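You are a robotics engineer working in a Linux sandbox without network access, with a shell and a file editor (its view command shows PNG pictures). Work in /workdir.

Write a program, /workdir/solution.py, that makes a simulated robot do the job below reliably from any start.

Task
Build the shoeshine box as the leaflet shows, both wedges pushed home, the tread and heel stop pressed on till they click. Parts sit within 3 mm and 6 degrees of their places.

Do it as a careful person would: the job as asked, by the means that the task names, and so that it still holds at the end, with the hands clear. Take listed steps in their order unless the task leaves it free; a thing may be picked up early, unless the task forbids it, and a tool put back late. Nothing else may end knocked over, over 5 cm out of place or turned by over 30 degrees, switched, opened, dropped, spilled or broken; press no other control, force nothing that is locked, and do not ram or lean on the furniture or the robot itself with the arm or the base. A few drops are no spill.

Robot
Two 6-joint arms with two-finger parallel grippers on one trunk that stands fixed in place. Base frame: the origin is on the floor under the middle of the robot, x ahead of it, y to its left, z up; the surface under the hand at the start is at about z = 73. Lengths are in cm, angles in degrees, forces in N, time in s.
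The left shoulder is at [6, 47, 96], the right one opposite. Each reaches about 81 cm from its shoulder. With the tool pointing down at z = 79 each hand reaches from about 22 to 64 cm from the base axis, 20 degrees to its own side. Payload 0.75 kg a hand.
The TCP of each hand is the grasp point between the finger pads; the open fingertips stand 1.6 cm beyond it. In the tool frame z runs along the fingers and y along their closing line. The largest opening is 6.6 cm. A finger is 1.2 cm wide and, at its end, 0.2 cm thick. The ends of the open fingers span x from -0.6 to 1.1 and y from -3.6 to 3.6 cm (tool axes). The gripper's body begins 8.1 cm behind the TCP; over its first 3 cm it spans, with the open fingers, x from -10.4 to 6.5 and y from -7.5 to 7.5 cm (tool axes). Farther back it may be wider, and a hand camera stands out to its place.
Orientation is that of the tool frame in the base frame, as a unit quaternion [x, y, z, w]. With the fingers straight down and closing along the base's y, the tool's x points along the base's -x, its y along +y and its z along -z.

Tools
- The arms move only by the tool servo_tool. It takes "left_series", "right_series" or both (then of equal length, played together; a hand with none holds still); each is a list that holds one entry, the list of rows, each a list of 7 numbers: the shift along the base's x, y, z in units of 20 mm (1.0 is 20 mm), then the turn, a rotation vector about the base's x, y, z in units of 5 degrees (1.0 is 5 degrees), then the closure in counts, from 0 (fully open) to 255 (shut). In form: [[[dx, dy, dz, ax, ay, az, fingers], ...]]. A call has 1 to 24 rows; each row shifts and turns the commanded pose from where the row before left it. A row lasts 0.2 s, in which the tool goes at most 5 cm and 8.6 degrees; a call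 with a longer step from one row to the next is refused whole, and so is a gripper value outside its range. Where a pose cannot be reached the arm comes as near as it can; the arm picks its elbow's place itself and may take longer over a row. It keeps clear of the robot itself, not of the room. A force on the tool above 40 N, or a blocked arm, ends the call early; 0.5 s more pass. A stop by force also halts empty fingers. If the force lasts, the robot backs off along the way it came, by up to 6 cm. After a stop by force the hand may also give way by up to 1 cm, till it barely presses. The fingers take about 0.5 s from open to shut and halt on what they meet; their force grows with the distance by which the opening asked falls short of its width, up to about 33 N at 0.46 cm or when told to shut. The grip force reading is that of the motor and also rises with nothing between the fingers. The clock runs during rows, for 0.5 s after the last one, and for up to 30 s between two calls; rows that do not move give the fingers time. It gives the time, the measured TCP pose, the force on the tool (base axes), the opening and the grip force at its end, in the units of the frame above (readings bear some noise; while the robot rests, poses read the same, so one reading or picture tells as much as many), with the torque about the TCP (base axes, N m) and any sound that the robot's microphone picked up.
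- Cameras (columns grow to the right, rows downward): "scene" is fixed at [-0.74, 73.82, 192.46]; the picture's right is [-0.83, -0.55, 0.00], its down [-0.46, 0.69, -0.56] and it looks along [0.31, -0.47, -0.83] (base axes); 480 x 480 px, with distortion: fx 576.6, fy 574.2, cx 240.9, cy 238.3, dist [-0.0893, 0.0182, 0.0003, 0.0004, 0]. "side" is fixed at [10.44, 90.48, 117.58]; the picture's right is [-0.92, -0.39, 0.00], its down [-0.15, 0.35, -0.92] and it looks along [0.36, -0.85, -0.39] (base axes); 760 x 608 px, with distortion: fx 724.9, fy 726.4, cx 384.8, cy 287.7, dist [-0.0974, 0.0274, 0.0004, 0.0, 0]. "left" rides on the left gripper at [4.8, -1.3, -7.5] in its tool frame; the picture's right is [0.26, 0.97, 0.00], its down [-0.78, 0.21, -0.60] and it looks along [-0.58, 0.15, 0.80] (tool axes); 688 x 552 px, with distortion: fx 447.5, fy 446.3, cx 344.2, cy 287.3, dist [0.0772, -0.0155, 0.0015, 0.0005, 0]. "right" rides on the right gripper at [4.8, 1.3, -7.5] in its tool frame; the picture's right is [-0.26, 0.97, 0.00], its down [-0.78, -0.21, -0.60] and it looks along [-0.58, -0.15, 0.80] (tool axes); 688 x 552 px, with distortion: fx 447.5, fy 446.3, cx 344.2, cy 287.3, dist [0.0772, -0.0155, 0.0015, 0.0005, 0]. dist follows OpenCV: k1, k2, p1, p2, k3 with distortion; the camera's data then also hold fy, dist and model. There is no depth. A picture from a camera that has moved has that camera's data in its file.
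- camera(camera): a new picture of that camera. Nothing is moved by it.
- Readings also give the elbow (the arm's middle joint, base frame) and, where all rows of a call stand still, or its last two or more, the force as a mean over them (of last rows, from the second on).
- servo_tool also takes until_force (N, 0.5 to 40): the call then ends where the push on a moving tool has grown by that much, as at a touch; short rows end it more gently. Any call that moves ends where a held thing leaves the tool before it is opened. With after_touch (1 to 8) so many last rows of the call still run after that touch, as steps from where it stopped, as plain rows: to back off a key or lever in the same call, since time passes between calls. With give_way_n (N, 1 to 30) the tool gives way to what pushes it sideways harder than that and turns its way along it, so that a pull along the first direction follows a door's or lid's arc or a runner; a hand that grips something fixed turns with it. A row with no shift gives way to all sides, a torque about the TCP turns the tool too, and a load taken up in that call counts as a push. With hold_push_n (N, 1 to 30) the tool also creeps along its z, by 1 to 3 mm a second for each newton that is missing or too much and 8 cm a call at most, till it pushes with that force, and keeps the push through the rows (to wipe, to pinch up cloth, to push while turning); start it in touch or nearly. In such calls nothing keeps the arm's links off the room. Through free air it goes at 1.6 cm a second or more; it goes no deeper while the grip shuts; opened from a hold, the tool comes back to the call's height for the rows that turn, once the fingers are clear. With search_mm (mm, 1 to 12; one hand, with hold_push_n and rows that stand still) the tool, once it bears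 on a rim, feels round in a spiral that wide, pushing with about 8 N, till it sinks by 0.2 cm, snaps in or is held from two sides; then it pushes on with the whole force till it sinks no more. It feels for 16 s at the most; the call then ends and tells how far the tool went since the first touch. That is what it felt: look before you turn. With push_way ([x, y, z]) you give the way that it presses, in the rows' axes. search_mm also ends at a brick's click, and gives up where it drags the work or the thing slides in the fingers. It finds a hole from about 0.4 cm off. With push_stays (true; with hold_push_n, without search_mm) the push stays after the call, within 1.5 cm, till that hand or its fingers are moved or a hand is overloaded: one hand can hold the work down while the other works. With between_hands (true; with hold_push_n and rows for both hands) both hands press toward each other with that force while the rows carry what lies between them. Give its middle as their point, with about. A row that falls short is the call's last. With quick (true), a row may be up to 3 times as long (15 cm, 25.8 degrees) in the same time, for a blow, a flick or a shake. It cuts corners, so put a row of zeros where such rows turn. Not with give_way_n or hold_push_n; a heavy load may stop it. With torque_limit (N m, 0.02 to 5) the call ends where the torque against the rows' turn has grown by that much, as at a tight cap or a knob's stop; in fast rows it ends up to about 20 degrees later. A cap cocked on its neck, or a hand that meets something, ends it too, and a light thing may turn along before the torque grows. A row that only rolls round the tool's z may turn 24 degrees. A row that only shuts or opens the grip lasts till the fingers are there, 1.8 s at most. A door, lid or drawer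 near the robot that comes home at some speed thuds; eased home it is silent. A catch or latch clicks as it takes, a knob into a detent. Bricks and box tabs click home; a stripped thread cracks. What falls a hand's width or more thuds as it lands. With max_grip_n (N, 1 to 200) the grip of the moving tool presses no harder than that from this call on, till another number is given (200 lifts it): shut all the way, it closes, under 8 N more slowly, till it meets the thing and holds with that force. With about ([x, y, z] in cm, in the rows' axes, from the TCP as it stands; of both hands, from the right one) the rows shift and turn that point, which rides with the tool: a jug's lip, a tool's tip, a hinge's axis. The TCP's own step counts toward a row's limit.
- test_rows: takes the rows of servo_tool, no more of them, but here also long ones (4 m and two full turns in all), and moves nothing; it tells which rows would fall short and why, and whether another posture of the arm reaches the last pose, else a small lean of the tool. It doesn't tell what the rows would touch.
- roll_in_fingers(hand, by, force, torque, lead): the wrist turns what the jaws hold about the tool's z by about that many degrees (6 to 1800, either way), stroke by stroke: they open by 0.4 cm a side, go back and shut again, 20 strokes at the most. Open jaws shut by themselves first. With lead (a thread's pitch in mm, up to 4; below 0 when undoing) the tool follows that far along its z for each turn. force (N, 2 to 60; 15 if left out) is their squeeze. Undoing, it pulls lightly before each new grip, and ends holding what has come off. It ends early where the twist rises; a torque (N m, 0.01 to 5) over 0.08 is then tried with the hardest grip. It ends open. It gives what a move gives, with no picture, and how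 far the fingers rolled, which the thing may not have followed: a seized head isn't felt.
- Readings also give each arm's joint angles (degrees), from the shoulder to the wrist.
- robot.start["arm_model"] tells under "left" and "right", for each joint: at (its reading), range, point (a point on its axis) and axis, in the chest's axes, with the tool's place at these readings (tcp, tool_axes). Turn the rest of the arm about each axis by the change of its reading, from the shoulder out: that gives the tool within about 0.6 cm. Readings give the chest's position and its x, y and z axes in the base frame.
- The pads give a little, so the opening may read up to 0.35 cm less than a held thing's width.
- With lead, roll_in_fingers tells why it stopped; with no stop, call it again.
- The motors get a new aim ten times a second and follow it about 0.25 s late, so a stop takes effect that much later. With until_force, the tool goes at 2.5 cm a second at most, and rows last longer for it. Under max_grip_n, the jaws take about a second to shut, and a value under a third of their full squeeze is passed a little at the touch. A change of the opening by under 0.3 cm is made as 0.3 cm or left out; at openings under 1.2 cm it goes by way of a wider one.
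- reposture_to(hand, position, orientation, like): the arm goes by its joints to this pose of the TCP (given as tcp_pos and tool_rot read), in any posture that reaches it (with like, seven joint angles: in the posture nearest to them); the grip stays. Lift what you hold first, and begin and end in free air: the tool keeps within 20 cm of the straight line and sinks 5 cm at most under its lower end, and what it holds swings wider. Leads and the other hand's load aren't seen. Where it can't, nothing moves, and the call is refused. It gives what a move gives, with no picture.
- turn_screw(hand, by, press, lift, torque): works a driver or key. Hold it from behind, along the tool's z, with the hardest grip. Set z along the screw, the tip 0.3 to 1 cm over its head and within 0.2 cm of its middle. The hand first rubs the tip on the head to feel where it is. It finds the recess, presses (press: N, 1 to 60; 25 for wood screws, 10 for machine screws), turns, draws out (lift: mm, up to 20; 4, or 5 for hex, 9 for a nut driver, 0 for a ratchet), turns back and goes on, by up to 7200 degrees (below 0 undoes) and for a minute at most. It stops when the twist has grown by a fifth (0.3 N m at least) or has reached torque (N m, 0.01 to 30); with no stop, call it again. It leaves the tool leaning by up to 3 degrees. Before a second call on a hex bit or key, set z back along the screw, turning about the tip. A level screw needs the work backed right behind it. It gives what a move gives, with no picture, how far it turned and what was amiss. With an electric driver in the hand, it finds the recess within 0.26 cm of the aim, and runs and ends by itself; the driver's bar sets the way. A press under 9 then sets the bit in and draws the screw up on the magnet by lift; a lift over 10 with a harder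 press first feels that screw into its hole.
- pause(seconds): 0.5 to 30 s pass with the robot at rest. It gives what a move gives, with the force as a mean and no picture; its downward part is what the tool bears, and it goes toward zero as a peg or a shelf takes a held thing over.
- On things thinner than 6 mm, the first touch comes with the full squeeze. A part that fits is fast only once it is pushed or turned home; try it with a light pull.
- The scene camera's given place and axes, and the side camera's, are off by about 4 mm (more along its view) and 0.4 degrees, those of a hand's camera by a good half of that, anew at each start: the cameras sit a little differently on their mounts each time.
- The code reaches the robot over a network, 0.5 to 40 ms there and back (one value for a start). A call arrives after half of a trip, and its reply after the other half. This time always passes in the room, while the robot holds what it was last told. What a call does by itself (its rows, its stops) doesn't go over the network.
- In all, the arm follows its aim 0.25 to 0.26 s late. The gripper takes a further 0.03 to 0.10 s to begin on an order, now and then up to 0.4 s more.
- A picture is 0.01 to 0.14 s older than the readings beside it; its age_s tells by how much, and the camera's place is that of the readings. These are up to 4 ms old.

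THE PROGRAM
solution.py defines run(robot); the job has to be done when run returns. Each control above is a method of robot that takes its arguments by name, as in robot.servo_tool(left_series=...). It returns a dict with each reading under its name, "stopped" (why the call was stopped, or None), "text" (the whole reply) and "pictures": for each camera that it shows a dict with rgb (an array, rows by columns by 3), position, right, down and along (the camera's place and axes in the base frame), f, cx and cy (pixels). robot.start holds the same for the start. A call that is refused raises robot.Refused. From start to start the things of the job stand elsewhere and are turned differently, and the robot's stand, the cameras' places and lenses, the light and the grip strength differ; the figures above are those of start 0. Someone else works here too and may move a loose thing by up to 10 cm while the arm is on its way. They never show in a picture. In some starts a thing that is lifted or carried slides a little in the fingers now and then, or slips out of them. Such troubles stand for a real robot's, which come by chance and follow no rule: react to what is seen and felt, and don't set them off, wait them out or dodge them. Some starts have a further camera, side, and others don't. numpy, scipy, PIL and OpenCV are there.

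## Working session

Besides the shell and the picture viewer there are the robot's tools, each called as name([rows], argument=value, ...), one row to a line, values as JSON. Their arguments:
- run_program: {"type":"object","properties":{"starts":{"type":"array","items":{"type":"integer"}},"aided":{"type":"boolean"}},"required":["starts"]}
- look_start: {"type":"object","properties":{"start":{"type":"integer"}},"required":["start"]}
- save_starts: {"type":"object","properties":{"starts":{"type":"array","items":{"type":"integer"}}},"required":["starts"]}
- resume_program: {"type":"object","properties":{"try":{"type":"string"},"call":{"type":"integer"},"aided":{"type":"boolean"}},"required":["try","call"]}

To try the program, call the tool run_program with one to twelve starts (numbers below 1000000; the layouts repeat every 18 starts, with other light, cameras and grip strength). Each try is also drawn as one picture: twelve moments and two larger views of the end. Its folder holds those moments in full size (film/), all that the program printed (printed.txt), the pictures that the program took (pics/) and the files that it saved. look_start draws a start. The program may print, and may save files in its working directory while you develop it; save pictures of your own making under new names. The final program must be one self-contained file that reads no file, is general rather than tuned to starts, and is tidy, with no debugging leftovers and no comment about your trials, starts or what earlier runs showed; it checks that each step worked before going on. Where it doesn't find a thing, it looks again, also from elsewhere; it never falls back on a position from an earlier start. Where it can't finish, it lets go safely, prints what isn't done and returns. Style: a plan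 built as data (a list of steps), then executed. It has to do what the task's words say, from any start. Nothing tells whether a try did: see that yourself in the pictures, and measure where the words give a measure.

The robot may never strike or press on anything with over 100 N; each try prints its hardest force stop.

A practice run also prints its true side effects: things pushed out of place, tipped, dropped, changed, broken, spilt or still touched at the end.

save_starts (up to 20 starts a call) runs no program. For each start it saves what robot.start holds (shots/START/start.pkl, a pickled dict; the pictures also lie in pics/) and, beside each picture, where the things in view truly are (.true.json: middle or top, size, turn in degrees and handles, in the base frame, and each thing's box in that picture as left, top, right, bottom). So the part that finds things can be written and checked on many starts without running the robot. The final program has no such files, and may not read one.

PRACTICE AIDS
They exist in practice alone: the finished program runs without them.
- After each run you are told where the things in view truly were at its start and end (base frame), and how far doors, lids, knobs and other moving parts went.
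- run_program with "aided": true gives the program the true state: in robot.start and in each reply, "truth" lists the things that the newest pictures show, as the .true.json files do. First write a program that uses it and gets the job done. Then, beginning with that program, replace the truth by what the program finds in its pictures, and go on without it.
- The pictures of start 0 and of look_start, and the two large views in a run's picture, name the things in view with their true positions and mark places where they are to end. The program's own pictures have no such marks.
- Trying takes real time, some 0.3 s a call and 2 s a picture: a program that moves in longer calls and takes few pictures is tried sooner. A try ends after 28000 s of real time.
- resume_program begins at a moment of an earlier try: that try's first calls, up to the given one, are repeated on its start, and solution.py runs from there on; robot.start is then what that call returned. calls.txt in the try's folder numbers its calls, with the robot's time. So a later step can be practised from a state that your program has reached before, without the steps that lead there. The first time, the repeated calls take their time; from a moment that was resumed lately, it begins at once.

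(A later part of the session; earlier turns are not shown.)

```bash
cd /workdir; cat src/30_motion.py; cat src/65_pressing.py
```

```text
# ---------------------------------------------------------------- driving the soft arms

SAG = np.array([(0.05, -0.36, 0.04, 0, -0.05, 0), (0, 1.74, 0.85, 2.3, 1.8, 0)])
FRICTION = np.array([(0.08, 0.07, 0.31, 0.08, 0.12, 0.08), (0, 0.84, 0.14, 0, 0, 0)])
STIFFNESS = np.array([1.25, 6.8, 8.0, 1.05, 2.0, 0.5])
WIDEST = 6.6
ROW_UNITS = np.array([2, 2, 2, 5, 5, 5])


class Arm:
    """What is known of one arm: its readings, the pose it was last told, and what it holds."""

    def __init__(self, side, calibration):
        self.side, self.calibration, self.nominal = side, calibration, Linkage(side)
        self.q = self.opening = self.aim = self.held = self.grasp = self.grip = self.squeezed = None
        self.closure, self.trim, self.adrift, self.tries = 0, np.zeros(6), True, 0

    @property
    def linkage(self):
        return self.calibration[self.side]

    @property
    def tool(self):
        return self.linkage.forward(self.q)

    @property
    def slipped(self):
        return self.opening < max(self.squeezed - 0.7, self.squeezed / 2)

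    @property
    def hold(self):
        """The grasp with which the part is truly held."""
        return replace(self.grip, pose=inverse(self.grasp))

    def solve(self, tool):
        return self.linkage.solve(tool)

    def read(self, reply):
        rotation = Rotation.from_quat(reply[self.side + "_tool_rot"]).as_matrix()
        self.q = self.nominal.solve(frame(rotation, reply[self.side + "_tcp_pos"]))
        joints = np.delete(reply[self.side + "_joint angles"], 2)
        if not np.abs(self.q - joints).max() < 0.3:
            self.q = joints
        self.opening = reply[self.side + "_opening"]
        if self.held:
            self.held.pose = self.tool @ self.grasp

    def aim_for(self, q, way=0.0):
        """The pose to ask for, so that joints that are going this way (-1 to 1 each) come to read q."""
        load = -self.nominal.twists(q, carry(self.nominal.forward(q), -12 * Z))[2]
        lag = SAG[0] + SAG[1] * load - way * (FRICTION[0] + FRICTION[1] * np.abs(load)) + self.trim
        return self.nominal.forward(q - lag)

    def aim_to_push(self, tool, force):
        """The pose to ask for, so that the fingertips push with a force while the tool stands in a pose."""
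        q = self.solve(tool)
        torques = np.degrees(self.linkage.twists(q, carry(tool, TIP * Z))[:3]).T @ force / 100
        return self.aim_for(q + torques / STIFFNESS, np.clip((self.solve(shifted(tool, unit(force))) - q) / 0.4, -1, 1))

    def aims_along(self, path, dwell):
        """Aims for a path of joint angles that make up for sag and friction, and then rest on its end."""
        way, aims = np.zeros(6), []
        for step, q in zip(np.diff(np.vstack([self.q, path]), axis=0), path):
            way = np.clip(way + step / 0.2, -1, 1)
            aims.append(self.aim_for(q, way))
        return aims + aims[-1:] * dwell + [self.aim_for(path[-1])]

    def rows_to(self, aims):
        rows = []
        for aim in aims:
            for pose in between(self.aim, aim, 4.8, 8.3):
                rows.append([*(twist_to(self.aim, pose) / ROW_UNITS).tolist(), self.closure])
                self.aim = pose
        return rows


class Rig:
    """The robot's controls, with the readings kept up to date."""

    def __init__(self, robot):
        self.robot = robot
        self.calibration = {side: Linkage(side) for side in SIDES}
        self.arms = {side: Arm(side, self.calibration) for side in SIDES}
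        self.reply, self.snaps = robot.start, 0
        for arm in self.arms.values():
            arm.read(robot.start)
            arm.aim = arm.aim_for(arm.q)

    def other(self, arm):
        return next(a for a in self.arms.values() if a is not arm)

    def call(self, control, **arguments):
        try:
            self.reply = getattr(self.robot, control)(**arguments)
        except self.robot.Refused as refusal:
            raise Trouble(f"{control} was refused: {refusal}") from refusal
        for arm in self.arms.values():
            arm.read(self.reply)
        self.snaps += str(self.reply.get("heard")).count("snap")
        note("  heard", self.reply["heard"]) if self.reply.get("heard") else None
        return self.reply

    def picture(self, arm):
        picture = self.robot.camera(camera=arm.side)["pictures"][arm.side]
        return View(arm.side, picture, {a.side: (a.q, a.opening) for a in self.arms.values()}, self.calibration)

    def play(self, aims, **options):
        """Sends each arm through its aims. Returns why it was cut short, if it was."""
        series = {arm: arm.rows_to(poses) for arm, poses in aims.items()}
        count = max(map(len, series.values()))
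        for arm, rows in series.items():
            rows += [[0] * 6 + [arm.closure]] * (count - len(rows))
        for first in range(0, count, 24):
            reply = self.call("servo_tool", **{f"{arm.side}_series": [rows[first:first + 24]]
                                               for arm, rows in series.items()}, **options)
            short = reply["stopped"] or next((key for key in reply if "out of reach" in key), None)
            if short:
                for arm in series:
                    arm.aim, arm.adrift = arm.nominal.forward(arm.q), True
                return short
        return None

    def anchor(self, arm):
        """Makes the pose that the arm was last told known exactly."""
        aim = arm.aim_for(arm.q)
        self.call("reposture_to", hand=arm.side, position=aim[:3, 3].tolist(),
                  orientation=Rotation.from_matrix(aim[:3, :3]).as_quat().tolist())
        arm.aim, arm.adrift = aim, False

    def follow(self, arm, path, dwell=0):
        """Goes along a path of joint angles on which nothing should stop the arm."""
        short = self.play({arm: arm.aims_along(path, dwell)})
        if short:
            raise Trouble(f"the {arm.side} arm stopped: {short}")

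    def line(self, arm, goal, step=1.0, start=None):
        """Joint angles along the straight way of the tool to a goal."""
        path = arm.solve(between(arm.tool if start is None else start, goal, step, 3 * step))
        if np.isnan(path).any():
            raise Trouble(f"the {arm.side} arm is too short")
        return path

    def slide(self, arm, goal, step=1.0):
        self.follow(arm, self.line(arm, goal, step), dwell=2)

    def settle(self, arm, goal, point=None, within=(0.1, 0.1, 0.15), step=1.0, tries=5):
        """Slides to a goal in free air, and corrects till a point that rides with the tool is where it should be."""
        local, trim = np.zeros(3) if point is None else carry(inverse(arm.tool), point), arm.trim
        misses = [0]
        for _ in range(tries):
            self.slide(arm, goal, step)
            misses.append(apart(arm.tool, goal)[0])
            if min(misses[-2:]) > 0.85:
                arm.trim = trim
                self.slide(arm, arm.tool)
                raise Trouble(f"something is in the way of the {arm.side} hand")
            arm.trim = arm.trim + 0.45 * np.clip(arm.q - arm.solve(goal), -1, 1)
            if (np.abs(carry(arm.tool, local) - carry(goal, local)) < within).all():
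                return

    def grip(self, arm, opening):
        closure = int(np.clip(round(255 * (1 - opening / WIDEST)), 0, 255))
        if closure != arm.closure:
            arm.closure = closure
            self.play({arm: [arm.aim] * 2})


# ---------------------------------------------------------------- pressing parts home

TOPS = {TREAD: (0, 0, 0.8), HEEL: (0, 0, 1.4)}


@dataclass
class Push:
    """A hand that pushes a part along a way, from the pose in which it begins to."""
    arm: Arm
    part: Thing
    start: np.ndarray
    way: np.ndarray

    @property
    def gone(self):
        return (carry(self.arm.tool, TIP * Z) - carry(self.start, TIP * Z)) @ self.way


def lean_on(rig, pushes, forces, enough):
    """Pushes with both hands at once, with one force after the other, till that is enough; then eases off."""
    try:
        for force in forces:
            aims = {push.arm: [push.arm.aim_to_push(shifted(push.start, push.gone * push.way), force * push.way)] * 3
                    for push in pushes}
            short = rig.play(aims)
            note("  lean", force, [round(p.gone, 2) for p in pushes], [(carry(p.arm.tool, TIP * Z) - carry(p.start, TIP * Z)) for p in pushes], [rig.reply[p.arm.side + "_wrist_force"] for p in pushes], short)
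            if short or enough():
                break
    finally:
        rig.play({push.arm: [push.arm.aim_for(push.arm.q)] * 3 for push in pushes})


def left_to_right(parts):
    return sorted(parts, key=lambda part: -part.middle[1])


def drive_wedges(shop):
    """Takes a wedge in each hand and pushes them toward each other till they bind, so that the box stays where it is."""
    rig, wedges, pushes, travels = shop.rig, left_to_right(shop.built(WEDGE)), [], []
    choices = [grasp for grasp in GRASPS[WEDGE] if grasp.width == 1.0]
    for arm in shop.arms:
        shop.park(arm)
    try:
        for arm, wedge in zip(shop.arms, wedges):
            other, home = rig.other(arm), target(shop, WEDGE, wedge.seat)
            way = home[:3, 0]
            shift = ((home - wedge.pose)[:3, 3] @ way + 0.3) * way
            costs = hold_costs(shop.scene, arm, choices, wedge.pose[None], [shift], shop.scene.things)[0]
            postures = arm.solve(wedge.pose @ np.array([grasp.pose for grasp in choices]))
            costs[~(ball_gap(bulk(arm, postures), bulk(other, other.q)) > 3)] = np.inf
            if np.isinf(costs.min()):
                raise Trouble("no hand gets at the wedge")
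            shop.reach_for(arm, wedge, choices[costs.argmin()])
            pushes.append(Push(arm, wedge, arm.tool, way))
            travels.append((home - wedge.pose)[:3, 3] @ way)
        note(" travels", travels)
        for push, travel in zip(pushes, travels):
            rig.slide(push.arm, shifted(push.start, max(travel, 0) * push.way), 0.2)
        lean_on(rig, pushes, (2, 3, 4, 4, 4), lambda: sum(push.gone for push in pushes) > sum(travels) + 0.45)
    finally:
        for push in pushes:
            shop.let_go(push.arm)
    for wedge in wedges:
        wedge.home = misfit(shop, wedge)[0, 0] > -0.05
    if not all(wedge.home for wedge in wedges):
        raise Trouble("the wedges are not home")


def click_on(shop):
    """Presses on the tread and the heel stop at once with shut fingertips, so that the footrest stays level."""
    rig, parts, pushes, obstacle = shop.rig, left_to_right(shop.built(TREAD, HEEL)), [], None
    for arm, part in zip(shop.arms, parts):
        shop.park(arm)
        start = best_poke(shop.scene, arm, part, carry(part.pose, TOPS[part.kind]), -Z, -0.3 * Z, obstacle)[1]
        if start is None:
            raise Trouble(f"no fingertip gets at the {part.kind.name}")
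        pushes.append(Push(arm, part, start, -Z))
        obstacle = bulk(arm, arm.solve(np.array([start, backed(start, 5.5)]))).reshape(-1, 4)
        note(" poke", arm.side, start[:3, 2], start[:3, 1], arm.solve(start))
    for push in pushes:
        rig.grip(push.arm, 0)
        shop.travel(push.arm, backed(push.start, 5.5), 0.5)
    for push in pushes:
        rig.settle(push.arm, shifted(push.start, 0.6 * Z), within=(0.12, 0.12, 0.15), step=0.8)
    try:
        rig.play({push.arm: push.arm.aims_along(rig.line(push.arm, push.start, 0.2), 1) for push in pushes})
        lean_on(rig, pushes, (5, 10, 15, 20, 24, 28, 28, 31, 31, 34, 34, 37, 37, 40), lambda: rig.snaps >= len(parts))
    finally:
        rig.play({push.arm: push.arm.aims_along(rig.line(push.arm, shifted(push.start, Z), 0.4), 1) for push in pushes})
        for push in pushes:
            rig.slide(push.arm, backed(push.arm.tool), 0.8)
    for part in parts:
        part.home = misfit(shop, part)[:, 2].mean() < (0.2 if rig.snaps >= len(parts) else 0.03)
    if not all(part.home for part in parts):
        raise Trouble("the tread or the heel stop is not home")
```

```bash
cd /workdir; cat > /tmp/t.py <<'E'
exec(open('dev/lab.py').read())
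for run,a in (('021_start28',583),('026_start63',625),('026_start67',742),('026_start73',659),('025_start45',None)):
    if a is None: continue
    L=logof(run); print(run)
    for i in range(a-1,a+6):
        n,kw,r=L[i]
        if n!='servo_tool': print(i,n); continue
        h='left' if 'left_series' in kw else 'right'
        print(i,len(kw[h+'_series'][0]),r['clock'],r[h+'_tcp_pos'],r[h+'_opening'],r[h+'_finger_force'],r[h+'_wrist_force'],r[h+'_torque'],r['stopped'] and r['stopped'][:50],r.get('heard'))
    track(run,'bridge',a-12,a+60)
E
python /tmp/t.py
```

```text
021_start28
582 4 1287.3 [30.86, -1.84, 75.51] 6.58 0.1 [-2.3, 3.7, 1.0] [0.23, 0.12, -0.08] None None
583 2 1288.5 [30.84, -1.89, 75.53] 5.45 31.6 [-3.6, 7.3, 0.3] [-0.02, 0.07, 0.08] None None
584 6 1290.2 [30.78, -1.78, 76.11] 5.45 32.0 [-2.9, 3.9, -2.6] [-0.2, -0.2, 0.03] None None
585 8 1292.4 [30.74, -1.71, 79.12] 5.45 32.1 [3.5, -6.9, -4.5] [-0.19, -0.22, 0.02] None None
586 21 1296.5 [41.64, 3.39, 101.53] 0.0 23.9 [-12.8, 12.3, -6.3] [-0.17, -0.23, 0.09] stopped in row 14 (left hand): the held thing left thud
587 24 1302.0 [38.64, 41.13, 110.59] 0.0 23.9 [11.9, -1.3, 4.5] [-0.14, -0.3, 0.04] None None
588 10 1304.6 [30.38, 49.13, 109.49] 0.0 23.9 [0.1, -0.1, -1.8] [-0.06, -0.29, 0.01] None None
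575 bridge board [30.5, -2.2, 73.7] -85.0 0
592 bridge board [25.7, 0.1, 73.7] -72.0 0
026_start63
624 5 1440.1 [27.55, 5.51, 75.03] 6.59 0.1 [-1.1, -0.7, -1.3] [-0.11, -0.02, -0.01] None None
625 2 1441.7 [27.54, 5.5, 75.04] 5.42 33.0 [-2.5, 4.8, -0.2] [-0.25, -0.08, 0.02] None None
626 6 1443.5 [27.53, 5.59, 75.8] 5.42 33.1 [1.9, -2.7, -5.4] [-0.25, -0.08, -0.01] None None
627 8 1445.6 [27.54, 5.64, 79.07] 5.42 33.3 [5.1, -11.1, -3.5] [0.13, 0.18, 0.06] None None
628 24 1447.9 [26.48, 7.8, 87.31] 0.0 25.4 [0.1, -0.5, 0.7] [0.26, 0.1, 0.01] stopped in row 5 (left hand): the held thing left  None
629 24 1453.3 [30.44, 48.82, 109.36] 0.0 25.2 [0.3, 0.0, -1.8] [0.13, -0.28, 0.0] None None
630 reposture_to
614 bridge board [27.7, 6.2, 73.7] -88.0 0
633 bridge board [28.0, 7.4, 73.7] -85.0 0
026_start67
741 5 1643.6 [32.57, -0.32, 74.61] 6.58 0.1 [2.7, 1.4, -1.9] [-0.05, 0.24, 0.12] None None
742 2 1644.7 [32.55, -0.3, 74.63] 5.45 33.0 [1.0, 0.9, 0.4] [-0.01, 0.01, -0.04] None None
743 6 1646.4 [32.36, -0.33, 75.42] 5.45 33.1 [3.0, 3.3, -3.5] [-0.21, 0.24, 0.21] None None
744 8 1648.5 [32.08, -0.47, 78.49] 5.45 33.1 [-3.4, -2.1, -4.4] [0.04, -0.34, -0.1] None None
745 24 1650.9 [32.24, -1.33, 86.77] 0.0 25.0 [-1.9, -3.6, -0.9] [0.2, -0.13, -0.12] stopped in row 6 (right hand): the held thing left thud, thud
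746 24 1656.3 [34.43, -44.44, 107.88] 0.0 24.9 [9.1, 1.0, 3.8] [0.1, -0.35, -0.02] None None
747 5 1657.8 [30.6, -48.63, 109.21] 0.0 25.3 [-1.2, 0.1, -1.7] [0.04, -0.23, 0.01] None None
732 bridge board [33.0, 3.1, 73.7] -89.0 0
750 bridge board [39.9, 14.6, 0.7] -37.0 180
026_start73
658 4 1491.3 [27.27, -7.09, 75.38] 6.59 0.0 [5.2, -10.8, -2.3] [0.23, 0.18, 0.01] None None
659 2 1492.4 [27.26, -7.1, 75.38] 5.43 33.2 [-0.5, 1.8, -0.7] [-0.34, 0.01, 0.08] None None
660 6 1494.1 [27.14, -6.97, 75.92] 5.43 33.0 [3.6, -8.1, -5.3] [0.19, -0.04, -0.06] None None
661 8 1496.3 [27.11, -6.99, 79.43] 0.0 22.9 [2.0, -6.1, -0.9] [0.2, 0.23, -0.02] stopped in row 6 (left hand): the held thing left  None
662 24 1501.8 [38.8, 37.85, 108.05] 0.0 22.7 [8.8, -3.4, 2.3] [-0.14, -0.22, -0.02] None None
663 10 1504.3 [30.59, 48.54, 109.78] 0.0 22.2 [5.2, -0.8, 2.7] [0.06, 0.29, 0.01] None None
664 reposture_to
647 bridge board [27.5, -6.7, 73.7] 90.0 0
667 bridge board [27.2, -6.3, 73.7] 89.0 0
```

```bash
cd /workdir; for d in runs/02[1456]*; do sed 's/np.float64//g; s/array//g; s/  */ /g; s/\[ /[/g' $d/out.txt | awk -v d=$(basename $d) '/checkpoint put in the bridge/{on=1} /checkpoint put in the wedge/{on=0} on&&/grasp (left|right) bridge/{g=$3" "$7" "$8" "$9; w=1} on&&w&&/closed/{w=2} on&&w==2&&/fit [0-9]/{s=$0; sub(/.*\| bridge/,"",s); print d,g,s; w=0}'; done | cut -c1-140; grep -h "SLID" runs/02[1456]*/out.txt | cut -c1-140
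```

```text
021_start27 left [-0. 0.26 -0.97]  1 338 0.84 [-0.01 0.24 -0.03 0.11 0.2 -0.36]
021_start28 right [-0.15 0.48 -0.87]  1 281 0.89 [-0.02 -0.03 -0.06 0.45 0.1 0.08]
021_start29 right [-0.04 0.38 -0.92]  1 361 0.89 [-0.02 0.05 0.01 0.37 0.19 -0.13]
021_start30 right [0.01 -0.26 -0.97]  1 357 0.79 [0.01 -0.16 0.04 -0.15 0.26 0.1 ]
021_start31 left [-0. 0.38 -0.92]  1 336 0.88 [-0. 0.07 0.01 -0.08 0.8 0.2 ]
021_start33 left [0.01 -0.26 -0.97]  1 344 0.86 [0.09 0.01 -0.18 -0.62 0.14 0.05]
021_start34 right [0.02 0.26 -0.97]  1 341 0.86 [-0.01 -0.01 0.06 -0.11 1.05 0.07]
021_start35 left [0.01 -0.26 -0.97]  1 411 0.78 [0.04 -0.12 0.11 -0.24 0.59 -0.01]
024_start36 left [-0. -0.26 -0.97]  1 359 0.76 [0.09 -0.04 0.09 0.03 0.88 -0.01]
024_start37 left [-0. -0.26 -0.97]  1 302 0.85 [0.03 0. 0.02 -0.03 0.41 -0.07]
024_start38 left [-0.04 -0.38 -0.92]  1 273 0.79 [-0.04 -0.12 0.12 -0.27 0.85 -0.33]
024_start41 left [0.01 0.38 -0.92]  1 295 0.81 [-0.03 -0.1 -0.07 -0.03 0.44 0.14]
024_start42 left [0.05 -0.25 -0.97]  1 354 0.88 [-0.01 -0.08 -0.59 -0.07 0.18 -0.15]
024_start43 left [0.02 -0.26 -0.97]  1 379 0.82 [0.01 -0.17 0.06 -0.16 -0.04 -0.21]
024_start44 right [0. -0.12 -0.99]  1 303 0.74 [0. 0.21 0.03 -0.01 -0.24 -0.23]
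025_start45 left [-0.01 0.26 -0.97]  1 290 0.84 [-0.06 -0.13 -0.06 0.26 0.54 0.04]
025_start46 left [0.03 -0.38 -0.92]  1 378 0.88 [0.02 -0. -0.01 3.36 0.78 -0.04]
025_start47 right [-0.03 0.26 -0.97]  1 322 0.88 [0.15 0.09 0.02 0.17 0.5 -0.1 ]
025_start49 left [0. -0.38 -0.92]  1 339 0.90 [0.09 -0. 0.03 -0.21 0.3 -0.05]
025_start50 left [0. -0. -1.]  1 315 0.80 [0.02 -0.01 0.01 -0.01 0.63 -0.12]
025_start52 right [0.02 0.61 -0.79]  1 292 0.86 [0.08 0.13 0.09 0.21 0.39 0.06]
025_start57 left [0.01 0.5 -0.87]  1 301 0.79 [-0.07 0.15 -0.05 0.01 0.32 0.29]
025_start58 left [-0. 0.13 -0.99]  1 318 0.83 [-0.01 0.18 -0.02 0.06 0.67 -0.09]
026_start63 left [-0.02 0.26 -0.97]  1 265 0.80 [0.04 -0.16 0.06 -0.01 0.68 -0.16]
026_start69 left [0. -0.26 -0.97]  1 328 0.87 [0.06 -0.11 0.12 -0.1 0.57 0.04]
026_start73 left [-0. -0.26 -0.97]  1 333 0.87 [0. 0.1 0.06 0.11 0.45 0.27]
 399   SLID 0.25 0.86 [ 0.08  0.01 -1.35 -0.07 -0.33  0.32]
 216   SLID 0.28 0.89 [-0.12  1.14 -0.32  4.91  0.53 -0.05]
1153   SLID 0.25 0.78 [-0.03 -0.05 -0.67 -4.67 -2.79  0.2 ]
 252   SLID 0.28 0.79 [-0.03  0.7  -0.28  2.99  0.04 -0.04]
1369   SLID 0.43 0.6 [ 0.04 -0.02  0.17  3.37 -0.07  0.23]
 599   SLID 0.49 0.65 [ 0.26  0.43 -0.22  1.77 -0.52  0.51]
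1450   SLID heel stop 0.52 0.69 [-0.05 -0.31 -0.06 -7.28  0.01 -0.31]
  91   SLID tread 0.38 0.61 [-0.32 -0.83 -1.6  -2.32  1.07  0.35]
1012   SLID bridge 0.42 0.97 [ 0.25  0.1  -0.59  0.82 -0.33 -0.06]
1117   SLID bridge 0.46 0.97 [ 0.14 -0.07 -0.48 -0.42 -0.7   0.14]
 437   SLID side board 0.53 0.86 [ 0.01  0.03 -0.    0.28  0.08  0.24]
 530   SLID side board 0.14 0.68 [  0.05   0.19  -0.15   5.69 -15.85   2.25]
 597   SLID side board 0.45 0.69 [ 0.24 -0.24  1.96  1.66 15.21  1.75]
 592   SLID divider 0.44 0.76 [ 0.03 -0.01 -0.69  0.79 -0.75  0.09]
1234   SLID footrest 0.31 0.6 [-0.01  0.16 -0.41 -0.45 -0.16  0.32]
 947   SLID footrest 0.35 0.68 [-0.04 -0.03  0.02 -4.6   0.17  0.74]
 922   SLID pillar 0.47 0.63 [ 0.03  0.   -0.    0.68  0.83 -0.88]
 450   SLID side board 0.58 0.83 [ 0.01 -0.26 -0.    0.01  0.   -0.05]
1433   SLID heel stop 0.44 0.74 [ 0.02 -0.05 -0.04  7.74  0.38  1.06]
1127   SLID footrest 0.57 0.76 [-0.05  0.01  0.    0.19  0.19  0.35]
1235   SLID heel stop 0.41 0.65 [-0.02 -0.45 -0.08  4.82  0.94 -0.01]
```

```bash
cd /workdir; bash dev/cut.sh 026_start71 56 330 "hint\|scan\|fit \|at grasp" 190 | head -90
```

```text
 56 found side board [0.85] [24.73 37.14 77.38] [0. 0. 1.]
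 56 found floor [0.86] [45.05 8.47 74.1 ] [0. -0. 1.]
 56 found bridge [0.94] [25.91 -0.85 73.79] [-0. -0. 1.]
 56 found fittings board [0.9] [46.34 -30.83 74.51] [0. 0. 1.]
 56 found footrest [0.64] [26.83 -31.32 73.73] [-0. -0. 1.]
 56 found tread [0.86] [25.62 -23.59 74.48] [0.21 0.14 0.97]
 56 found pillar [0.75] [47.71 -15.17 75.83] [0. 0. 1.]
 56 found pillar [0.72] [53.66 -11.97 75.82] [0. -0. 1.]
 56 found wedge [0.93] [44.27 -10.1 73.84] [0. -0. 1.]
 56 found wedge [0.95] [33.1 -11.81 73.83] [-0. 0. 1.]
 56 found heel stop [0.79] [32.68 -17.55 73.65] [-0. 1. -0.]
 56 ==== checkpoint lay the floor ready clock 108.8 cpu 71
 64 site 7.01 [41. 7.] 91.0 from [44.97 8.51] -77.66 to -89.0 False
 73 move aside heel stop [32.68 -17.55 73.65]
 79 found heel stop [0.77 0.72] [32.68 -17.52 73.66] [-0. 1. 0.]
 79 direct inf stop 6.78 [38.26 -13.57 73.64]
 79 grasp right heel stop 0.19 4.0 [-0. -0. -1.] [0. 0. -1.] [46.4 40.24 92.42 -4.02 46.22 -73.91]
 90 closed 3.91 4.0 [0.08 0.08 0.06 0.45 -0.07 -0.2 ]
 105 found heel stop [0.8 0.77] [38.29 -13.91 73.58] [0.02 1. 0.02]
 105 site 7.01 [41. 7.] 91.0 from [44.97 8.51] -77.66 to -89.0 False
 111 rake bridge right [1. 0.03 -0. ] [1.5 0.04 -0. ]
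 115 raked [-0.31 0.16 0.03 0.12 -0. 0.36] [-0.1, 2.3, 1.1]
 124 site 7.01 [41. 7.] 91.0 from [44.97 8.51] -77.66 to -89.0 False
 124 move aside wedge [44.27 -10.1 73.84]
 133 direct inf stop 28.95 [34.04 -28.85 73. ]
 133 grasp right wedge 2.82 1.0 [0.13 0.01 -0.99] [-0. -0.13 -0.99] [40.86 28.45 117.96 -13.21 37.66 -40.06]
 141 closed 0.88 1.0 [-0.07 -0.05 -0.03 -0.22 0.13 0.12]
 144 DROP wedge 7 24 [42.2 -15.65 80.65]
lay the floor ready: test drop
 148 ==== checkpoint lay the floor ready clock 362.8 cpu 119
 202 found pillar [0.82 0.78] [47.72 -15.17 75.84] [0. -0. 1.]
 202 found pillar [0.73 0.66] [53.67 -11.95 75.84] [0. -0. 1.]
 202 found heel stop [0.81 0.73] [38.4 -14.07 73.66] [0. 1. 0.01]
 202 found wedge [0.24 0.9 ] [42.38 -15.45 73.56] [-0. 1. 0.]
 202 ==== checkpoint lay the floor ready clock 468.6 cpu 178
 210 site 5.77 [41. 3.] 91.0 from [44.95 8.46] -77.76 to -89.0 False
 210 move aside wedge [42.38 -15.45 73.56]
 219 direct inf stop inf False
 219 rake wedge right [0. 1. 0.] [0. 1.5 0. ]
 224 raked [-0.06 -0.12 -0.18 -0.18 0.37 -0.34] [-0.6, -0.8, -2.3]
 234 direct inf stop inf False
 234 rake wedge right [0.87 0.5 0. ] [1.3 0.75 0. ]
 239 raked [-0.18 0.25 0.1 0.06 0.22 0.2 ] [2.4, 2.2, 0.0]
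 248 found wedge [0.72 0.92] [41.98 -14.91 73.47] [-0. 1. 0.]
 248 direct inf stop inf False
 248 rake wedge right [0.5 0.87 0. ] [0.75 1.3 0. ]
 252 raked [0. -0.05 0.17 0. 0.17 0.1 ] [-5.8, -2.9, -0.9]
 261 direct inf stop inf False
 261 rake wedge right [0.5 0.87 0. ] [0.75 1.3 0. ]
 265 raked [0.01 0.1 -0.07 0.08 0.09 0.48] [-0.2, -0.3, -1.7]
 275 direct inf stop inf False
 275 rake wedge right [0.87 -0.5 0. ] [1.3 -0.75 0. ]
 280 raked [0.02 0.11 0.14 -0.13 -0.08 0.34] [4.2, 7.1, -1.9]
 291 direct inf stop inf False
 291 rake wedge right [0.5 -0.87 0. ] [0.75 -1.3 0. ]
 295 raked [-0.01 0.04 -0.17 -0.11 0. 0.01] [3.3, 4.9, -2.6]
 306 direct inf stop inf False
 306 rake wedge right [0.5 0.87 0. ] [0.75 1.3 0. ]
 311 raked [-0.03 0.01 -0.08 -0.06 0. -0.11] [-4.8, -2.7, -0.5]
lay the floor ready: no grasp takes the wedge where it has to go
 323 ==== checkpoint lay the floor ready clock 853.9 cpu 253
```

```bash
cd /workdir; bash dev/cut.sh 026_start69 1250 1510 "hint\|scan\|fit \|at grasp\|stock" 190 | head -70
```

```text
1254 found heel stop [0.75 0.42] [47.25 -31.19 75.07] [0. 1. -0.03]
1254 grasp right heel stop 6.98 4.0 [0.27 0.11 -0.96] [-0.1 0.96 -0.26] [28.09 30.93 96.78 90.03 65.66 56.97]
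1262 closed 3.91 4.0 [0.05 -0.05 -0.05 -0.14 0.13 -0. ]
1265 DROP heel stop 14 27 [42.03 -18.05 91.47]
1266 heard thud
put in the heel stop: test drop
1269 ==== checkpoint put in the heel stop clock 2873.2 cpu 430
1322 found heel stop [-0.14 0.68] [48.26 -13.46 74.8 ] [0.38 0.08 -0.92]
1322 ==== checkpoint put in the heel stop clock 2977.7 cpu 453
1331 found heel stop [0.7 0.57] [48.25 -13.34 74.73] [0.41 0.03 -0.91]
1331 direct inf stop 28.49 [25.47 -4.99 74.34]
1331 grasp right heel stop 3.49 1.4 [-0.03 0.41 -0.91] [-0. -0. -1.] [65.02 41.13 90.4 -1.18 50.74 18.94]
1341 closed 1.31 1.4 [0.03 0.03 0.03 0.13 -0.18 -0.08]
1359 found heel stop [0.85 0.74] [25.32 -5.02 74.05] [0.02 0.03 -1. ]
1359 direct inf stop 27.09 [25.47 -4.99 74.34]
1359 grasp right heel stop 2.09 4.0 [-0.03 0.01 -1. ] [0. 0. -1.] [64.84 40.36 91.23 -1.18 50.68 108.76]
1367 closed 3.91 4.0 [-0. -0.07 0. -0.12 -0.01 -0.2 ]
1384 found heel stop [0.77 0.68] [25.39 -4.89 74.06] [0. -0.04 -1. ]
1384 direct inf stop 27.02 [25.47 -4.99 74.34]
1384 grasp right heel stop 2.02 4.0 [0.03 -0.03 -1. ] [0. 0. -1.] [64.84 40.36 91.23 -1.18 50.68 108.76]
1391 closed 3.91 4.0 [-0. 0.08 0.11 0.15 -0.05 0.05]
1407 found heel stop [0.85 0.75] [25.39 -4.89 74.05] [-0. -0.03 -1. ]
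1407 direct inf stop 27.0 [25.47 -4.99 74.34]
1407 grasp right heel stop 2.0 4.0 [0.02 -0.02 -1. ] [-0. 0. -1.] [64.84 40.36 91.23 -1.18 50.68 108.76]
1414 closed 3.91 4.0 [-0.08 0.03 -0.04 0.02 0.14 0.24]
1430 direct inf stop 27.0 [25.47 -4.99 74.34]
1430 grasp right heel stop 2.0 4.0 [0.02 -0.01 -1. ] [0. 0. -1.] [64.84 40.36 91.23 -1.18 50.68 108.76]
1437 closed 3.91 4.0 [-0.05 0.09 0.04 -0.05 -0.09 0.05]
1454 found heel stop [0.86 0.75] [25.43 -4.92 74.05] [0. -0.01 -1. ]
1454 direct inf stop 27.03 [25.47 -4.99 74.34]
1454 grasp right heel stop 2.03 4.0 [0. -0.01 -1. ] [-0. 0. -1.] [64.84 40.36 91.23 -1.18 50.68 108.76]
1461 closed 3.91 4.0 [0.04 0.06 0.01 -0.09 0.02 -0.06]
1476 found heel stop [0.78 0.7 ] [25.4 -4.82 74.04] [0. 0. -1.]
1476 direct inf stop 27.01 [25.47 -4.99 74.34]
1476 grasp right heel stop 2.01 4.0 [-0. -0. -1.] [0. 0. -1.] [64.84 40.36 91.23 -1.18 50.68 108.76]
1484 closed 3.91 4.0 [-0.03 0.03 -0.07 -0.04 0.11 -0.08]
1501 found heel stop [0.82 0.72] [25.33 -4.91 74.07] [-0.01 0.04 -1. ]
put in the heel stop: no grasp takes the heel stop where it has to go
1501 ==== checkpoint put in the heel stop clock 3361.5 cpu 505
```

```bash
cd /workdir; bash dev/cut.sh 026_start65 655 910 "hint\|scan\|fit \|at grasp\|stock\|pushed\|seen\|mouth\|pecked" 190 | head -50; echo ======; bash dev/cut.sh 026_start72 630 765 "hint\|scan\|fit \|at grasp\|stock\|pushed\|seen\|mouth\|pecked" 190 | head -30; echo =====;  bash dev/cut.sh 026_start64 225 440 "hint\|scan\|fit \|at grasp\|pushed\|seen\|mouth\|pecked" 190 | head -50
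```

```text
 663 closed 0.8 0.9 [-0.01 0.02 -0.04 -0.08 0.14 0.06]
 666 DROP divider 9 64 [43.46 28.98 90.11]
 667 heard thud
put in the divider no. 1: test drop
 670 ==== checkpoint put in the divider no. 1 clock 1522.7 cpu 236
 723 found pillar [0.75 0.69] [51.24 -20.13 75.81] [0. -0. 1.]
 723 found pillar [0.78 0.72] [43.99 -20.38 75.82] [-0. 0.02 1. ]
 723 found heel stop [0.86 0.79] [24.75 -22.85 73.65] [0. 1. -0.05]
 723 found divider [0.16 0.84] [38.04 26. 76.35] [-0.35 0.94 0.05]
 723 ==== checkpoint put in the divider no. 1 clock 1628.8 cpu 290
 729 grasp left divider 2.26 0.9 [-0.09 0.37 -0.92] [0.38 -0.03 -0.92] [61.78 54.16 54.45 -18.45 60.07 -109.4 ]
 739 closed 0.8 0.9 [0.04 -0.05 -0.05 0.22 0.27 -0.08]
 787 MISFIT divider [-0.01 -0.02 0.01 -0.01 -0.01 -0. ] [-0.17 -0.08 -0.04] 0.9
 787 ==== checkpoint put in the divider no. 2 clock 1776.5 cpu 298
 798 direct inf stop inf False
 798 rake divider left [0.99 0.1 0. ] [1.49 0.15 0. ]
 802 raked [0.1 -0.01 0.04 0.32 0.29 0.22] [-4.7, 5.6, 1.2]
 812 direct inf stop inf False
 812 rake divider left [0.99 0.1 0. ] [1.49 0.15 0. ]
 817 raked [0.06 0.05 0.15 0.04 -0.04 0. ] [-0.5, -0.4, 1.4]
 828 direct inf stop inf False
 828 rake divider left [0.99 0.1 0. ] [1.49 0.15 0. ]
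 832 raked [0.02 -0. -0.09 0. 0.11 0.17] [0.6, -1.4, -3.2]
 842 direct inf stop inf False
 842 rake divider left [0.99 0.1 0. ] [1.49 0.15 0. ]
 846 raked [0.03 -0.08 0.03 -0.09 -0.11 0.14] [0.6, -0.2, -1.6]
 856 direct inf stop inf False
 856 rake divider left [0.99 0.1 0. ] [1.49 0.15 0. ]
 862 raked [-0.16 0.03 0.02 0.09 0.05 0.01] [-2.5, 2.8, -0.5]
 872 direct inf stop inf False
 872 rake divider left [0.99 0.1 0. ] [1.49 0.15 0. ]
 877 raked [0.16 -0.1 0.16 -0.31 -0.11 0.02] [-1.2, -0.9, 1.5]
 889 direct inf stop inf False
 889 rake divider left [0.99 0.1 0. ] [1.49 0.15 0. ]
 894 raked [-0.03 -0.01 -0.17 0.25 -0.01 -0.04] [0.0, -0.8, -0.8]
put in the divider no. 2: no grasp takes the divider where it has to go
 905 ==== checkpoint put in the divider no. 2 clock 2141.7 cpu 391
======
 630 grasp left divider 2.06 0.9 [0. 0.38 -0.92] [0.38 0.02 -0.92] [61.24 53.45 56.36 -20.98 63.5 -107.05]
 638 closed 0.81 0.9 [0.07 -0.04 -0.05 0.23 -0.06 -0.1 ]
 641 DROP divider 4 30 [37.25 37.1 89.15]
put in the divider no. 1: test drop
 645 ==== checkpoint put in the divider no. 1 clock 1512.3 cpu 276
 698 found pillar [0.58 0.47 0.43] [30.85 -19.58 74.5 ] [-0.5 -0.87 0.01]
 698 found pillar [0.72 0.67] [55.51 -13.08 75.8 ] [0. 0. 1.]
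 698 found divider [0.16 0.71] [31.67 37.15 76.63] [0. 1. -0.01]
 698 ==== checkpoint put in the divider no. 1 clock 1615.5 cpu 362
 705 grasp left divider 2.08 0.9 [-0.01 -0.38 -0.92] [0.38 0.02 -0.92] [61.26 53.47 56.35 -20.99 63.53 -106.95]
 713 closed 0.81 0.9 [0.06 -0.05 0.08 0.06 -0.12 0.09]
 752 MISFIT divider [-0.06 0.08 -0. -0.06 0.05 -0.01] [0.5 -0.02 0.13] 0.91
 752 ==== checkpoint put in the divider no. 2 clock 1756.2 cpu 370
 761 direct inf stop inf False
put in the divider no. 2: no hand gets at the divider
 761 ==== checkpoint put in the divider no. 2 clock 1780.3 cpu 375
=====
 230 closed 0.82 0.9 [0.03 0. 0.06 0.06 -0.22 -0.12]
 234 DROP side board 25 30 [48.27 6.16 95.28]
 235 heard thud
put in the side board no. 1: test drop
 238 ==== checkpoint put in the side board no. 1 clock 537.7 cpu 92
 291 stock [('end board', 0.82, 345), ('end board', 0.79, 455), ('floor', 0.92, 685)]
 291 found pillar [0.72 0.68] [57.97 -32.48 76.1 ] [-0. -0. 1.]
 291 found pillar [0.73 0.68] [61.67 -11.58 75.79] [0. 0. 1.]
 291 found side board [-0.1 0.85] [59.2 6.61 73.9 ] [-0.03 1. 0.01]
 291 ==== checkpoint put in the side board no. 1 clock 642.6 cpu 132
 297 grasp left side board 1.79 0.9 [0.13 0.48 -0.87] [0.04 -0.5 -0.87] [37.07 52.71 59.16 32.9 50.06 -62.47]
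 305 closed 0.82 0.9 [0.09 -0.03 -0.08 0.07 -0.16 -0.03]
 348 MISFIT side board [-0.03 -0.01 0.02 -0.03 0.02 -0.1 ] [0.28 -0.28 -0.06] 0.88
 348 ==== checkpoint put in the side board no. 2 clock 792.3 cpu 139
 359 direct inf stop inf False
 359 rake side board left [-0. -0. -1.] [-1.5 -0.02 0. ]
 364 raked [0.2 -0.08 0.17 -0.22 -0.41 0.24] [13.5, -6.7, -4.8]
 376 direct inf stop inf False
 376 rake side board left [-0. -0. -1.] [-1.5 -0.02 0. ]
 380 raked [0.1 0.02 0.21 -0.45 -0.24 -0.06] [-3.6, 1.7, 0.5]
 391 direct inf stop inf False
 391 rake side board left [-0. -0. -1.] [-1.5 -0.02 0. ]
 396 raked [0.06 -0.02 0.18 -0.21 -0.32 -0.18] [16.5, -7.0, -3.9]
 406 direct inf stop inf False
 406 rake side board left [-0. -0. -1.] [-1.5 -0.02 0. ]
 415 raked [0.94 0.73 0.65 -0.95 0.02 2.17] [15.4, -3.2, -0.8]
 426 found side board [0.24 0.75] [64.18 3.61 73.38] [-0. 1. 0.]
 435 found side board [0.65 0.51] [64.29 3.72 73.42] [-0. -1. 0.]
 435 direct inf stop inf False
put in the side board no. 2: no hand gets at the side board
 435 ==== checkpoint put in the side board no. 2 clock 1029.3 cpu 172
```

```bash
cd /workdir; cat > /tmp/t.py <<'E'
import cv2,glob,numpy as np
ims=[]
for r,k in (('026_start65',11),('026_start72',11),('026_start64',11),('026_start64',6)):
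    f=sorted(glob.glob(f'runs/{r}/film/*'))[k]; ims.append(cv2.resize(cv2.imread(f)[40:360,140:500],None,fx=1.6,fy=1.6,interpolation=cv2.INTER_CUBIC))
cv2.imwrite('/tmp/a.png',np.vstack([np.hstack(ims[:2]),np.hstack(ims[2:])]))
E
python /tmp/t.py
```

```text
(no output)
```

View /tmp/a.png

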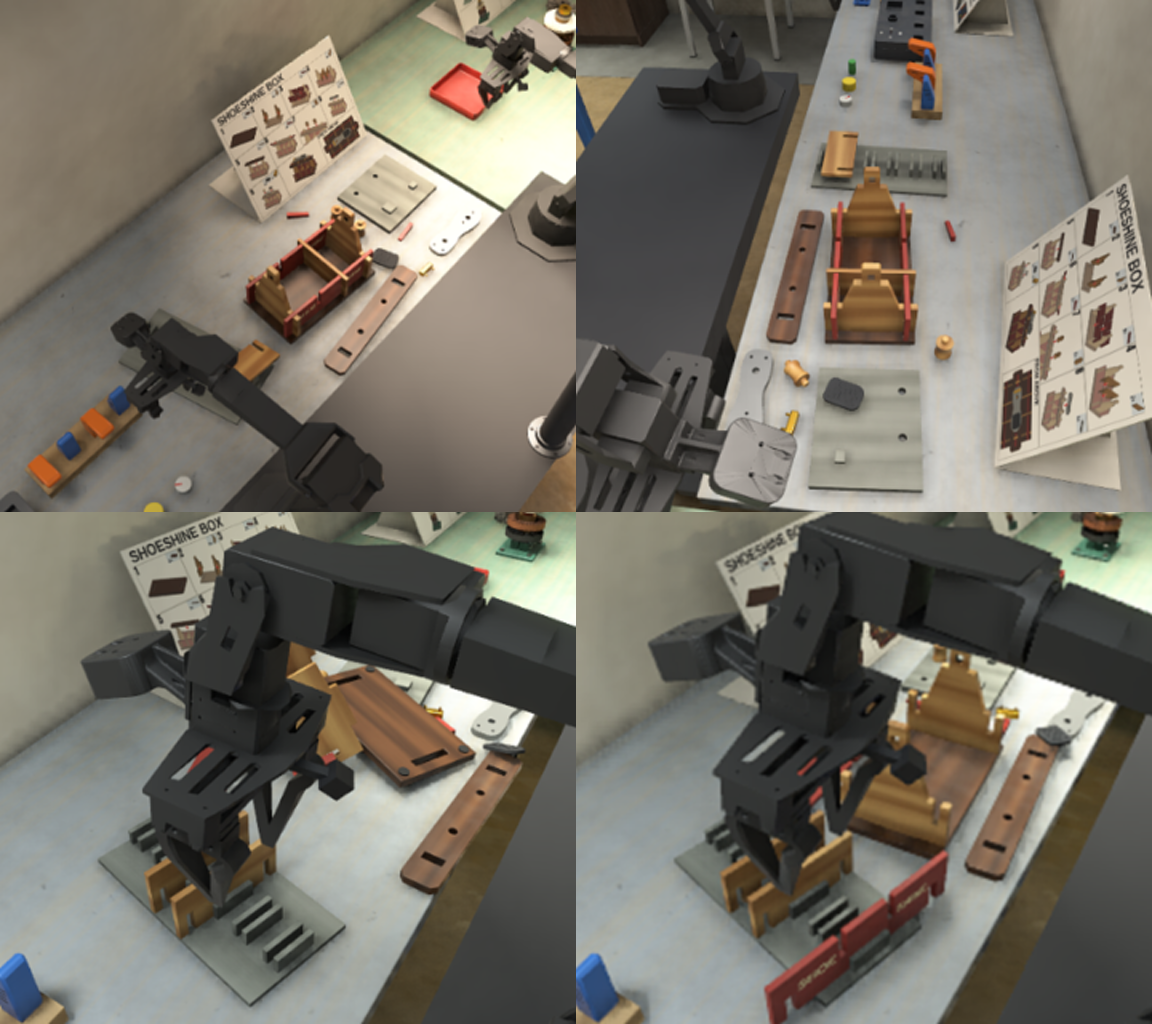

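```bash
cd /workdir; cat src/15_body.py; cat > /tmp/t.py <<'E'
exec(open('dev/lab.py').read())
for run,n,kind in (('026_start72',761,DIVIDER),('026_start65',787,DIVIDER),('026_start64',348,SIDE)):
    shop=ck(run,n); part=shop.loose(kind)[0]; print(run,part.middle,part.pose[:3,:3].T.ravel())
    for arm in shop.arms:
        for name,things in (('reach',None),('self',[part]),('all',shop.scene.things)):
            a=transfer_costs(shop,arm,kind,part.pose,[LIFT*Z],things)[0]
            print(arm.side,name,np.isfinite(a).sum(),a.min(),[ (round(GRASPS[kind][g].width,1),(part.pose@GRASPS[kind][g].pose)[2,2].round(2)) for g in np.flatnonzero(np.isfinite(a))[:6]])
E
python /tmp/t.py | sed 's/np.float64//g'
```

```text
# ---------------------------------------------------------------- the robot's own shape

TIP = 1.7
FINGER_LEVELS = np.array([(TIP, -0.35, 0.8, 0.0, 0.2), (-3.9, -2.35, 2.8, 0.5, 2.7),
                          (-4.6, -2.5, 2.95, 0.6, 2.9), (-7.0, -1.7, 2.1, 1.0, 2.9)])


def finger_points(heights, grown=0.0):
    """Points round one finger's cross sections, with y counted outward from its pad, too close for a board between."""
    rows = [[np.interp(-z, -FINGER_LEVELS[:, 0], column) for column in FINGER_LEVELS.T] for z in heights]
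    return np.array([(x, y, z + grown) for z, x0, x1, y0, y1 in rows
                     for y, step in ((y0 - grown / 2, 2.5), (y1 + grown, 0.85))
                     for x in np.linspace(x0 - grown, x1 + grown, max(int((x1 - x0) / step) + 2, 3))])


FINGER_SKIN = finger_points([TIP, 1.1, 0.5, -0.2, -1.0, -1.9, -2.9, -3.9, -4.6, -5.8])
FINGER_SHADE = np.unique(ConvexHull(finger_points(FINGER_LEVELS[:, 0], 0.2)).equations.round(4), axis=0)
HAND_BALLS = np.array(
    [(x, y, -8.65, 1.2) for x in (-2.0, -0.5, 1.0) for y in np.linspace(-6.4, 6.4, 9)]
    + [(3.6, 1.3, -8.5, 1.1), (5.5, 1.3, -8.0, 1.5), (-0.6, 0, -11.6, 3.0), (-0.3, 0, -15.5, 3.4), (0, 0, -20, 3.8),
       (-4.5, 0, -12.2, 2.0), (-7.6, 0, -12.2, 2.9), (-9.6, 0, -11.2, 2.9)])


def hand_balls(side, opening):
    """Balls (x, y, z, radius) in the tool frame that stand for the fingers and the hand."""
    finger = np.c_[FINGER_SKIN, np.zeros(len(FINGER_SKIN))] + np.multiply.outer(opening, [(0, 0.5, 0, 0)])
    hand = np.broadcast_to(HAND_BALLS * (1, SIDES[side], 1, 1) + (0, 0, 0, 0.3), np.shape(opening) + HAND_BALLS.shape)
    return np.concatenate([finger, finger * (1, -1, 1, 1), hand], -2)


def link_balls(linkage, q):
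    """Balls (x, y, z, radius) in the base frame that stand for the upper arm and the forearm."""
    pivots = linkage.chain(q)[1]
    steps = np.linspace(0.15, 1, 6)[:, None]
    spans = [pivots[..., k, None, :] * (1 - steps) + pivots[..., k + 1, None, :] * steps for k in (1, 2)]
    centres = np.concatenate(spans, -2)
    return np.concatenate([centres, np.full(centres.shape[:-1] + (1,), 4.0)], -1)


class Posture:
    """An arm as it truly stands."""

    def __init__(self, linkage, q, opening):
        self.linkage, self.q, self.opening, self.tool = linkage, q, opening, linkage.forward(q)

    def balls(self):
        hand = HAND_BALLS * (1, self.linkage.sign, 1, 1)
        return np.vstack([np.c_[carry(self.tool, hand[:, :3]), hand[:, 3]], link_balls(self.linkage, self.q)])

    def hides(self, eye, points, own):
        hidden = np.zeros(len(points), bool)
        back = inverse(self.tool)
        for s in (1, -1):
            start, ends = (carry(back, p) * (1, s, 1) - Y * self.opening / 2 for p in (eye, points))
            here, there = (p @ FINGER_SHADE[:, :3].T + FINGER_SHADE[:, 3] for p in (start, ends))
            outer = here > 0
            with np.errstate(divide="ignore", invalid="ignore"):
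                enter = np.where(there[:, outer] < 0, here[outer] / (here - there)[:, outer], 2).max(1)
                leave = np.where(there[:, ~outer] > 0, here[~outer] / (here - there)[:, ~outer], 1).min(1)
            hidden |= enter < leave
        if not own:
            balls, rays = self.balls(), points - eye
            length = np.linalg.norm(rays, axis=1, keepdims=True)
            along = rays / length @ (balls[:, :3] - eye).T
            off = ((balls[:, :3] - eye) ** 2).sum(1) - along ** 2
            hidden |= ((off < (balls[:, 3] + 0.4) ** 2) & (along > 0) & (along < length)).any(1)
        return hidden
026_start72 [31.6  37.15 76.63] [ 0.01 -1.    0.   -0.    0.    1.   -1.   -0.01 -0.  ]
left reach 36 0.005477648827771073 [(1.3, (-0.61)), (1.3, (-0.71)), (1.3, (-0.8)), (1.3, (-0.87)), (1.3, (-0.93)), (1.3, (-0.97))]
left self 30 1.8054776130649839 [(1.3, (-0.71)), (1.3, (-0.8)), (1.3, (-0.87)), (1.3, (-0.93)), (1.3, (-0.97)), (1.3, (-0.99))]
left all 30 1.8054776130649839 [(1.3, (-0.71)), (1.3, (-0.8)), (1.3, (-0.87)), (1.3, (-0.93)), (1.3, (-0.97)), (1.3, (-0.99))]
right reach 0 inf []
right self 0 inf []
right all 0 inf []
026_start65 [38.04 26.   76.35] [-0.08  0.93  0.35 -0.08  0.34 -0.94 -0.99 -0.1   0.05]
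left reach 50 2.3578430301594917 [(1.3, (0.7)), (1.3, (0.7)), (1.3, (0.77)), (1.3, (0.77)), (1.3, (0.83)), (1.3, (0.83))]
left self 26 4.157842994396704 [(1.3, (0.7)), (1.3, (0.7)), (1.3, (0.77)), (1.3, (0.77)), (1.3, (0.83)), (1.3, (0.83))]
left all 26 4.157842994396704 [(1.3, (0.7)), (1.3, (0.7)), (1.3, (0.77)), (1.3, (0.77)), (1.3, (0.83)), (1.3, (0.83))]
right reach 0 inf []
right self 0 inf []
right all 0 inf []
026_start64 [59.2   6.61 73.9 ] [-0.01  1.    0.03 -0.01  0.03 -1.   -1.   -0.01  0.01]
left reach 11 1.3383245366830254 [(1.8, (0.96)), (1.8, (0.96)), (1.8, (0.92)), (1.8, (0.92)), (1.8, (0.86)), (1.8, (0.86))]
left self 10 1.9383243936318777 [(1.8, (0.96)), (1.8, (0.96)), (1.8, (0.92)), (1.8, (0.92)), (1.8, (0.86)), (1.8, (0.86))]
left all 7 4.516777625179426 [(1.8, (0.96)), (1.8, (0.96)), (1.8, (0.92)), (1.8, (0.92)), (1.8, (0.86)), (1.8, (0.79))]
right reach 0 inf []
right self 0 inf []
right all 0 inf []
```

```bash
cd /workdir; cat > /tmp/t.py <<'E'
exec(open('dev/lab.py').read())
ims=[]
for run,n,kind in (('026_start72',761,DIVIDER),('026_start65',787,DIVIDER),('026_start64',348,SIDE)):
    shop=ck(run,n); part=shop.loose(kind)[0]; print(run,part.middle)
    places,cr=free_places(shop,part); up=places[:,2,2]>0.9; print(len(places),up.sum())
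    r=rough_costs(shop,kind,places,(part.pose,[LIFT*Z],shop.scene.things)); print('first',np.isfinite(r[up]).sum(),np.isfinite(r[~up]).sum())
    seat=[s for s in SEATS[kind] if not seated(shop,s)][0]; pose,shifts=approach(kind,target(shop,kind,seat))
    for arm in shop.arms:
        a=transfer_costs(shop,arm,kind,part.pose,[LIFT*Z],shop.scene.things)[0]
        for name,things in (('reach',None),('self',[Thing(kind,pose)]),('all',shop.scene.but(part)+[Thing(kind,pose)])):
            b=transfer_costs(shop,arm,kind,pose,shifts,things)[0]
            strip=np.array([g.width>1.25 for g in GRASPS[kind]])
            print(arm.side,name,np.isfinite(b[strip]).sum(),b[strip].min(),(a+b).min())
    im=cv2.cvtColor(shop.scene.surroundings.top*120,cv2.COLOR_GRAY2BGR)
    g=np.stack(np.meshgrid(np.arange(MAP_SIZE[0]),np.arange(MAP_SIZE[1])),-1)*CELL+MAP_CORNER[:2]
    im[shop.scene.surroundings.distance(np.dstack([g,np.full(g.shape[:2],75.)]))<1]=(0,0,160)
    for t in shop.scene.things: cv2.fillConvexPoly(im,cv2.convexHull(cells_of(t.skin)),(255,255,255) if t is not part else (0,255,0))
    for p in places: cv2.circle(im,tuple(int(a) for a in cells_of(carry(p,kind.middle))),1,(255,0,0),-1)
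    ims.append(im[::-1])
sheet(ims,3,1.5)
E
python /tmp/t.py | sed 's/np.float64//g'
```

```text
026_start72 [31.6  37.15 76.63]
158 153
first 152 5
left reach 14 1.0149332611708801 12.664046236163031
left self 0 inf inf
left all 0 inf inf
right reach 7 1.2848333459058192 inf
right self 0 inf inf
right all 0 inf inf
026_start65 [38.04 26.   76.35]
444 354
first 197 60
left reach 14 1.1619820013478135 7.966510429590283
left self 0 inf inf
left all 0 inf inf
right reach 14 1.4992523707597536 inf
right self 0 inf inf
right all 0 inf inf
026_start64 [59.2   6.61 73.9 ]
17 17
first 6 0
left reach 11 0.8789062499999993 10.375462702559831
left self 0 inf inf
left all 0 inf inf
right reach 7 0.9331479783195236 inf
right self 0 inf inf
right all 0 inf inf
```

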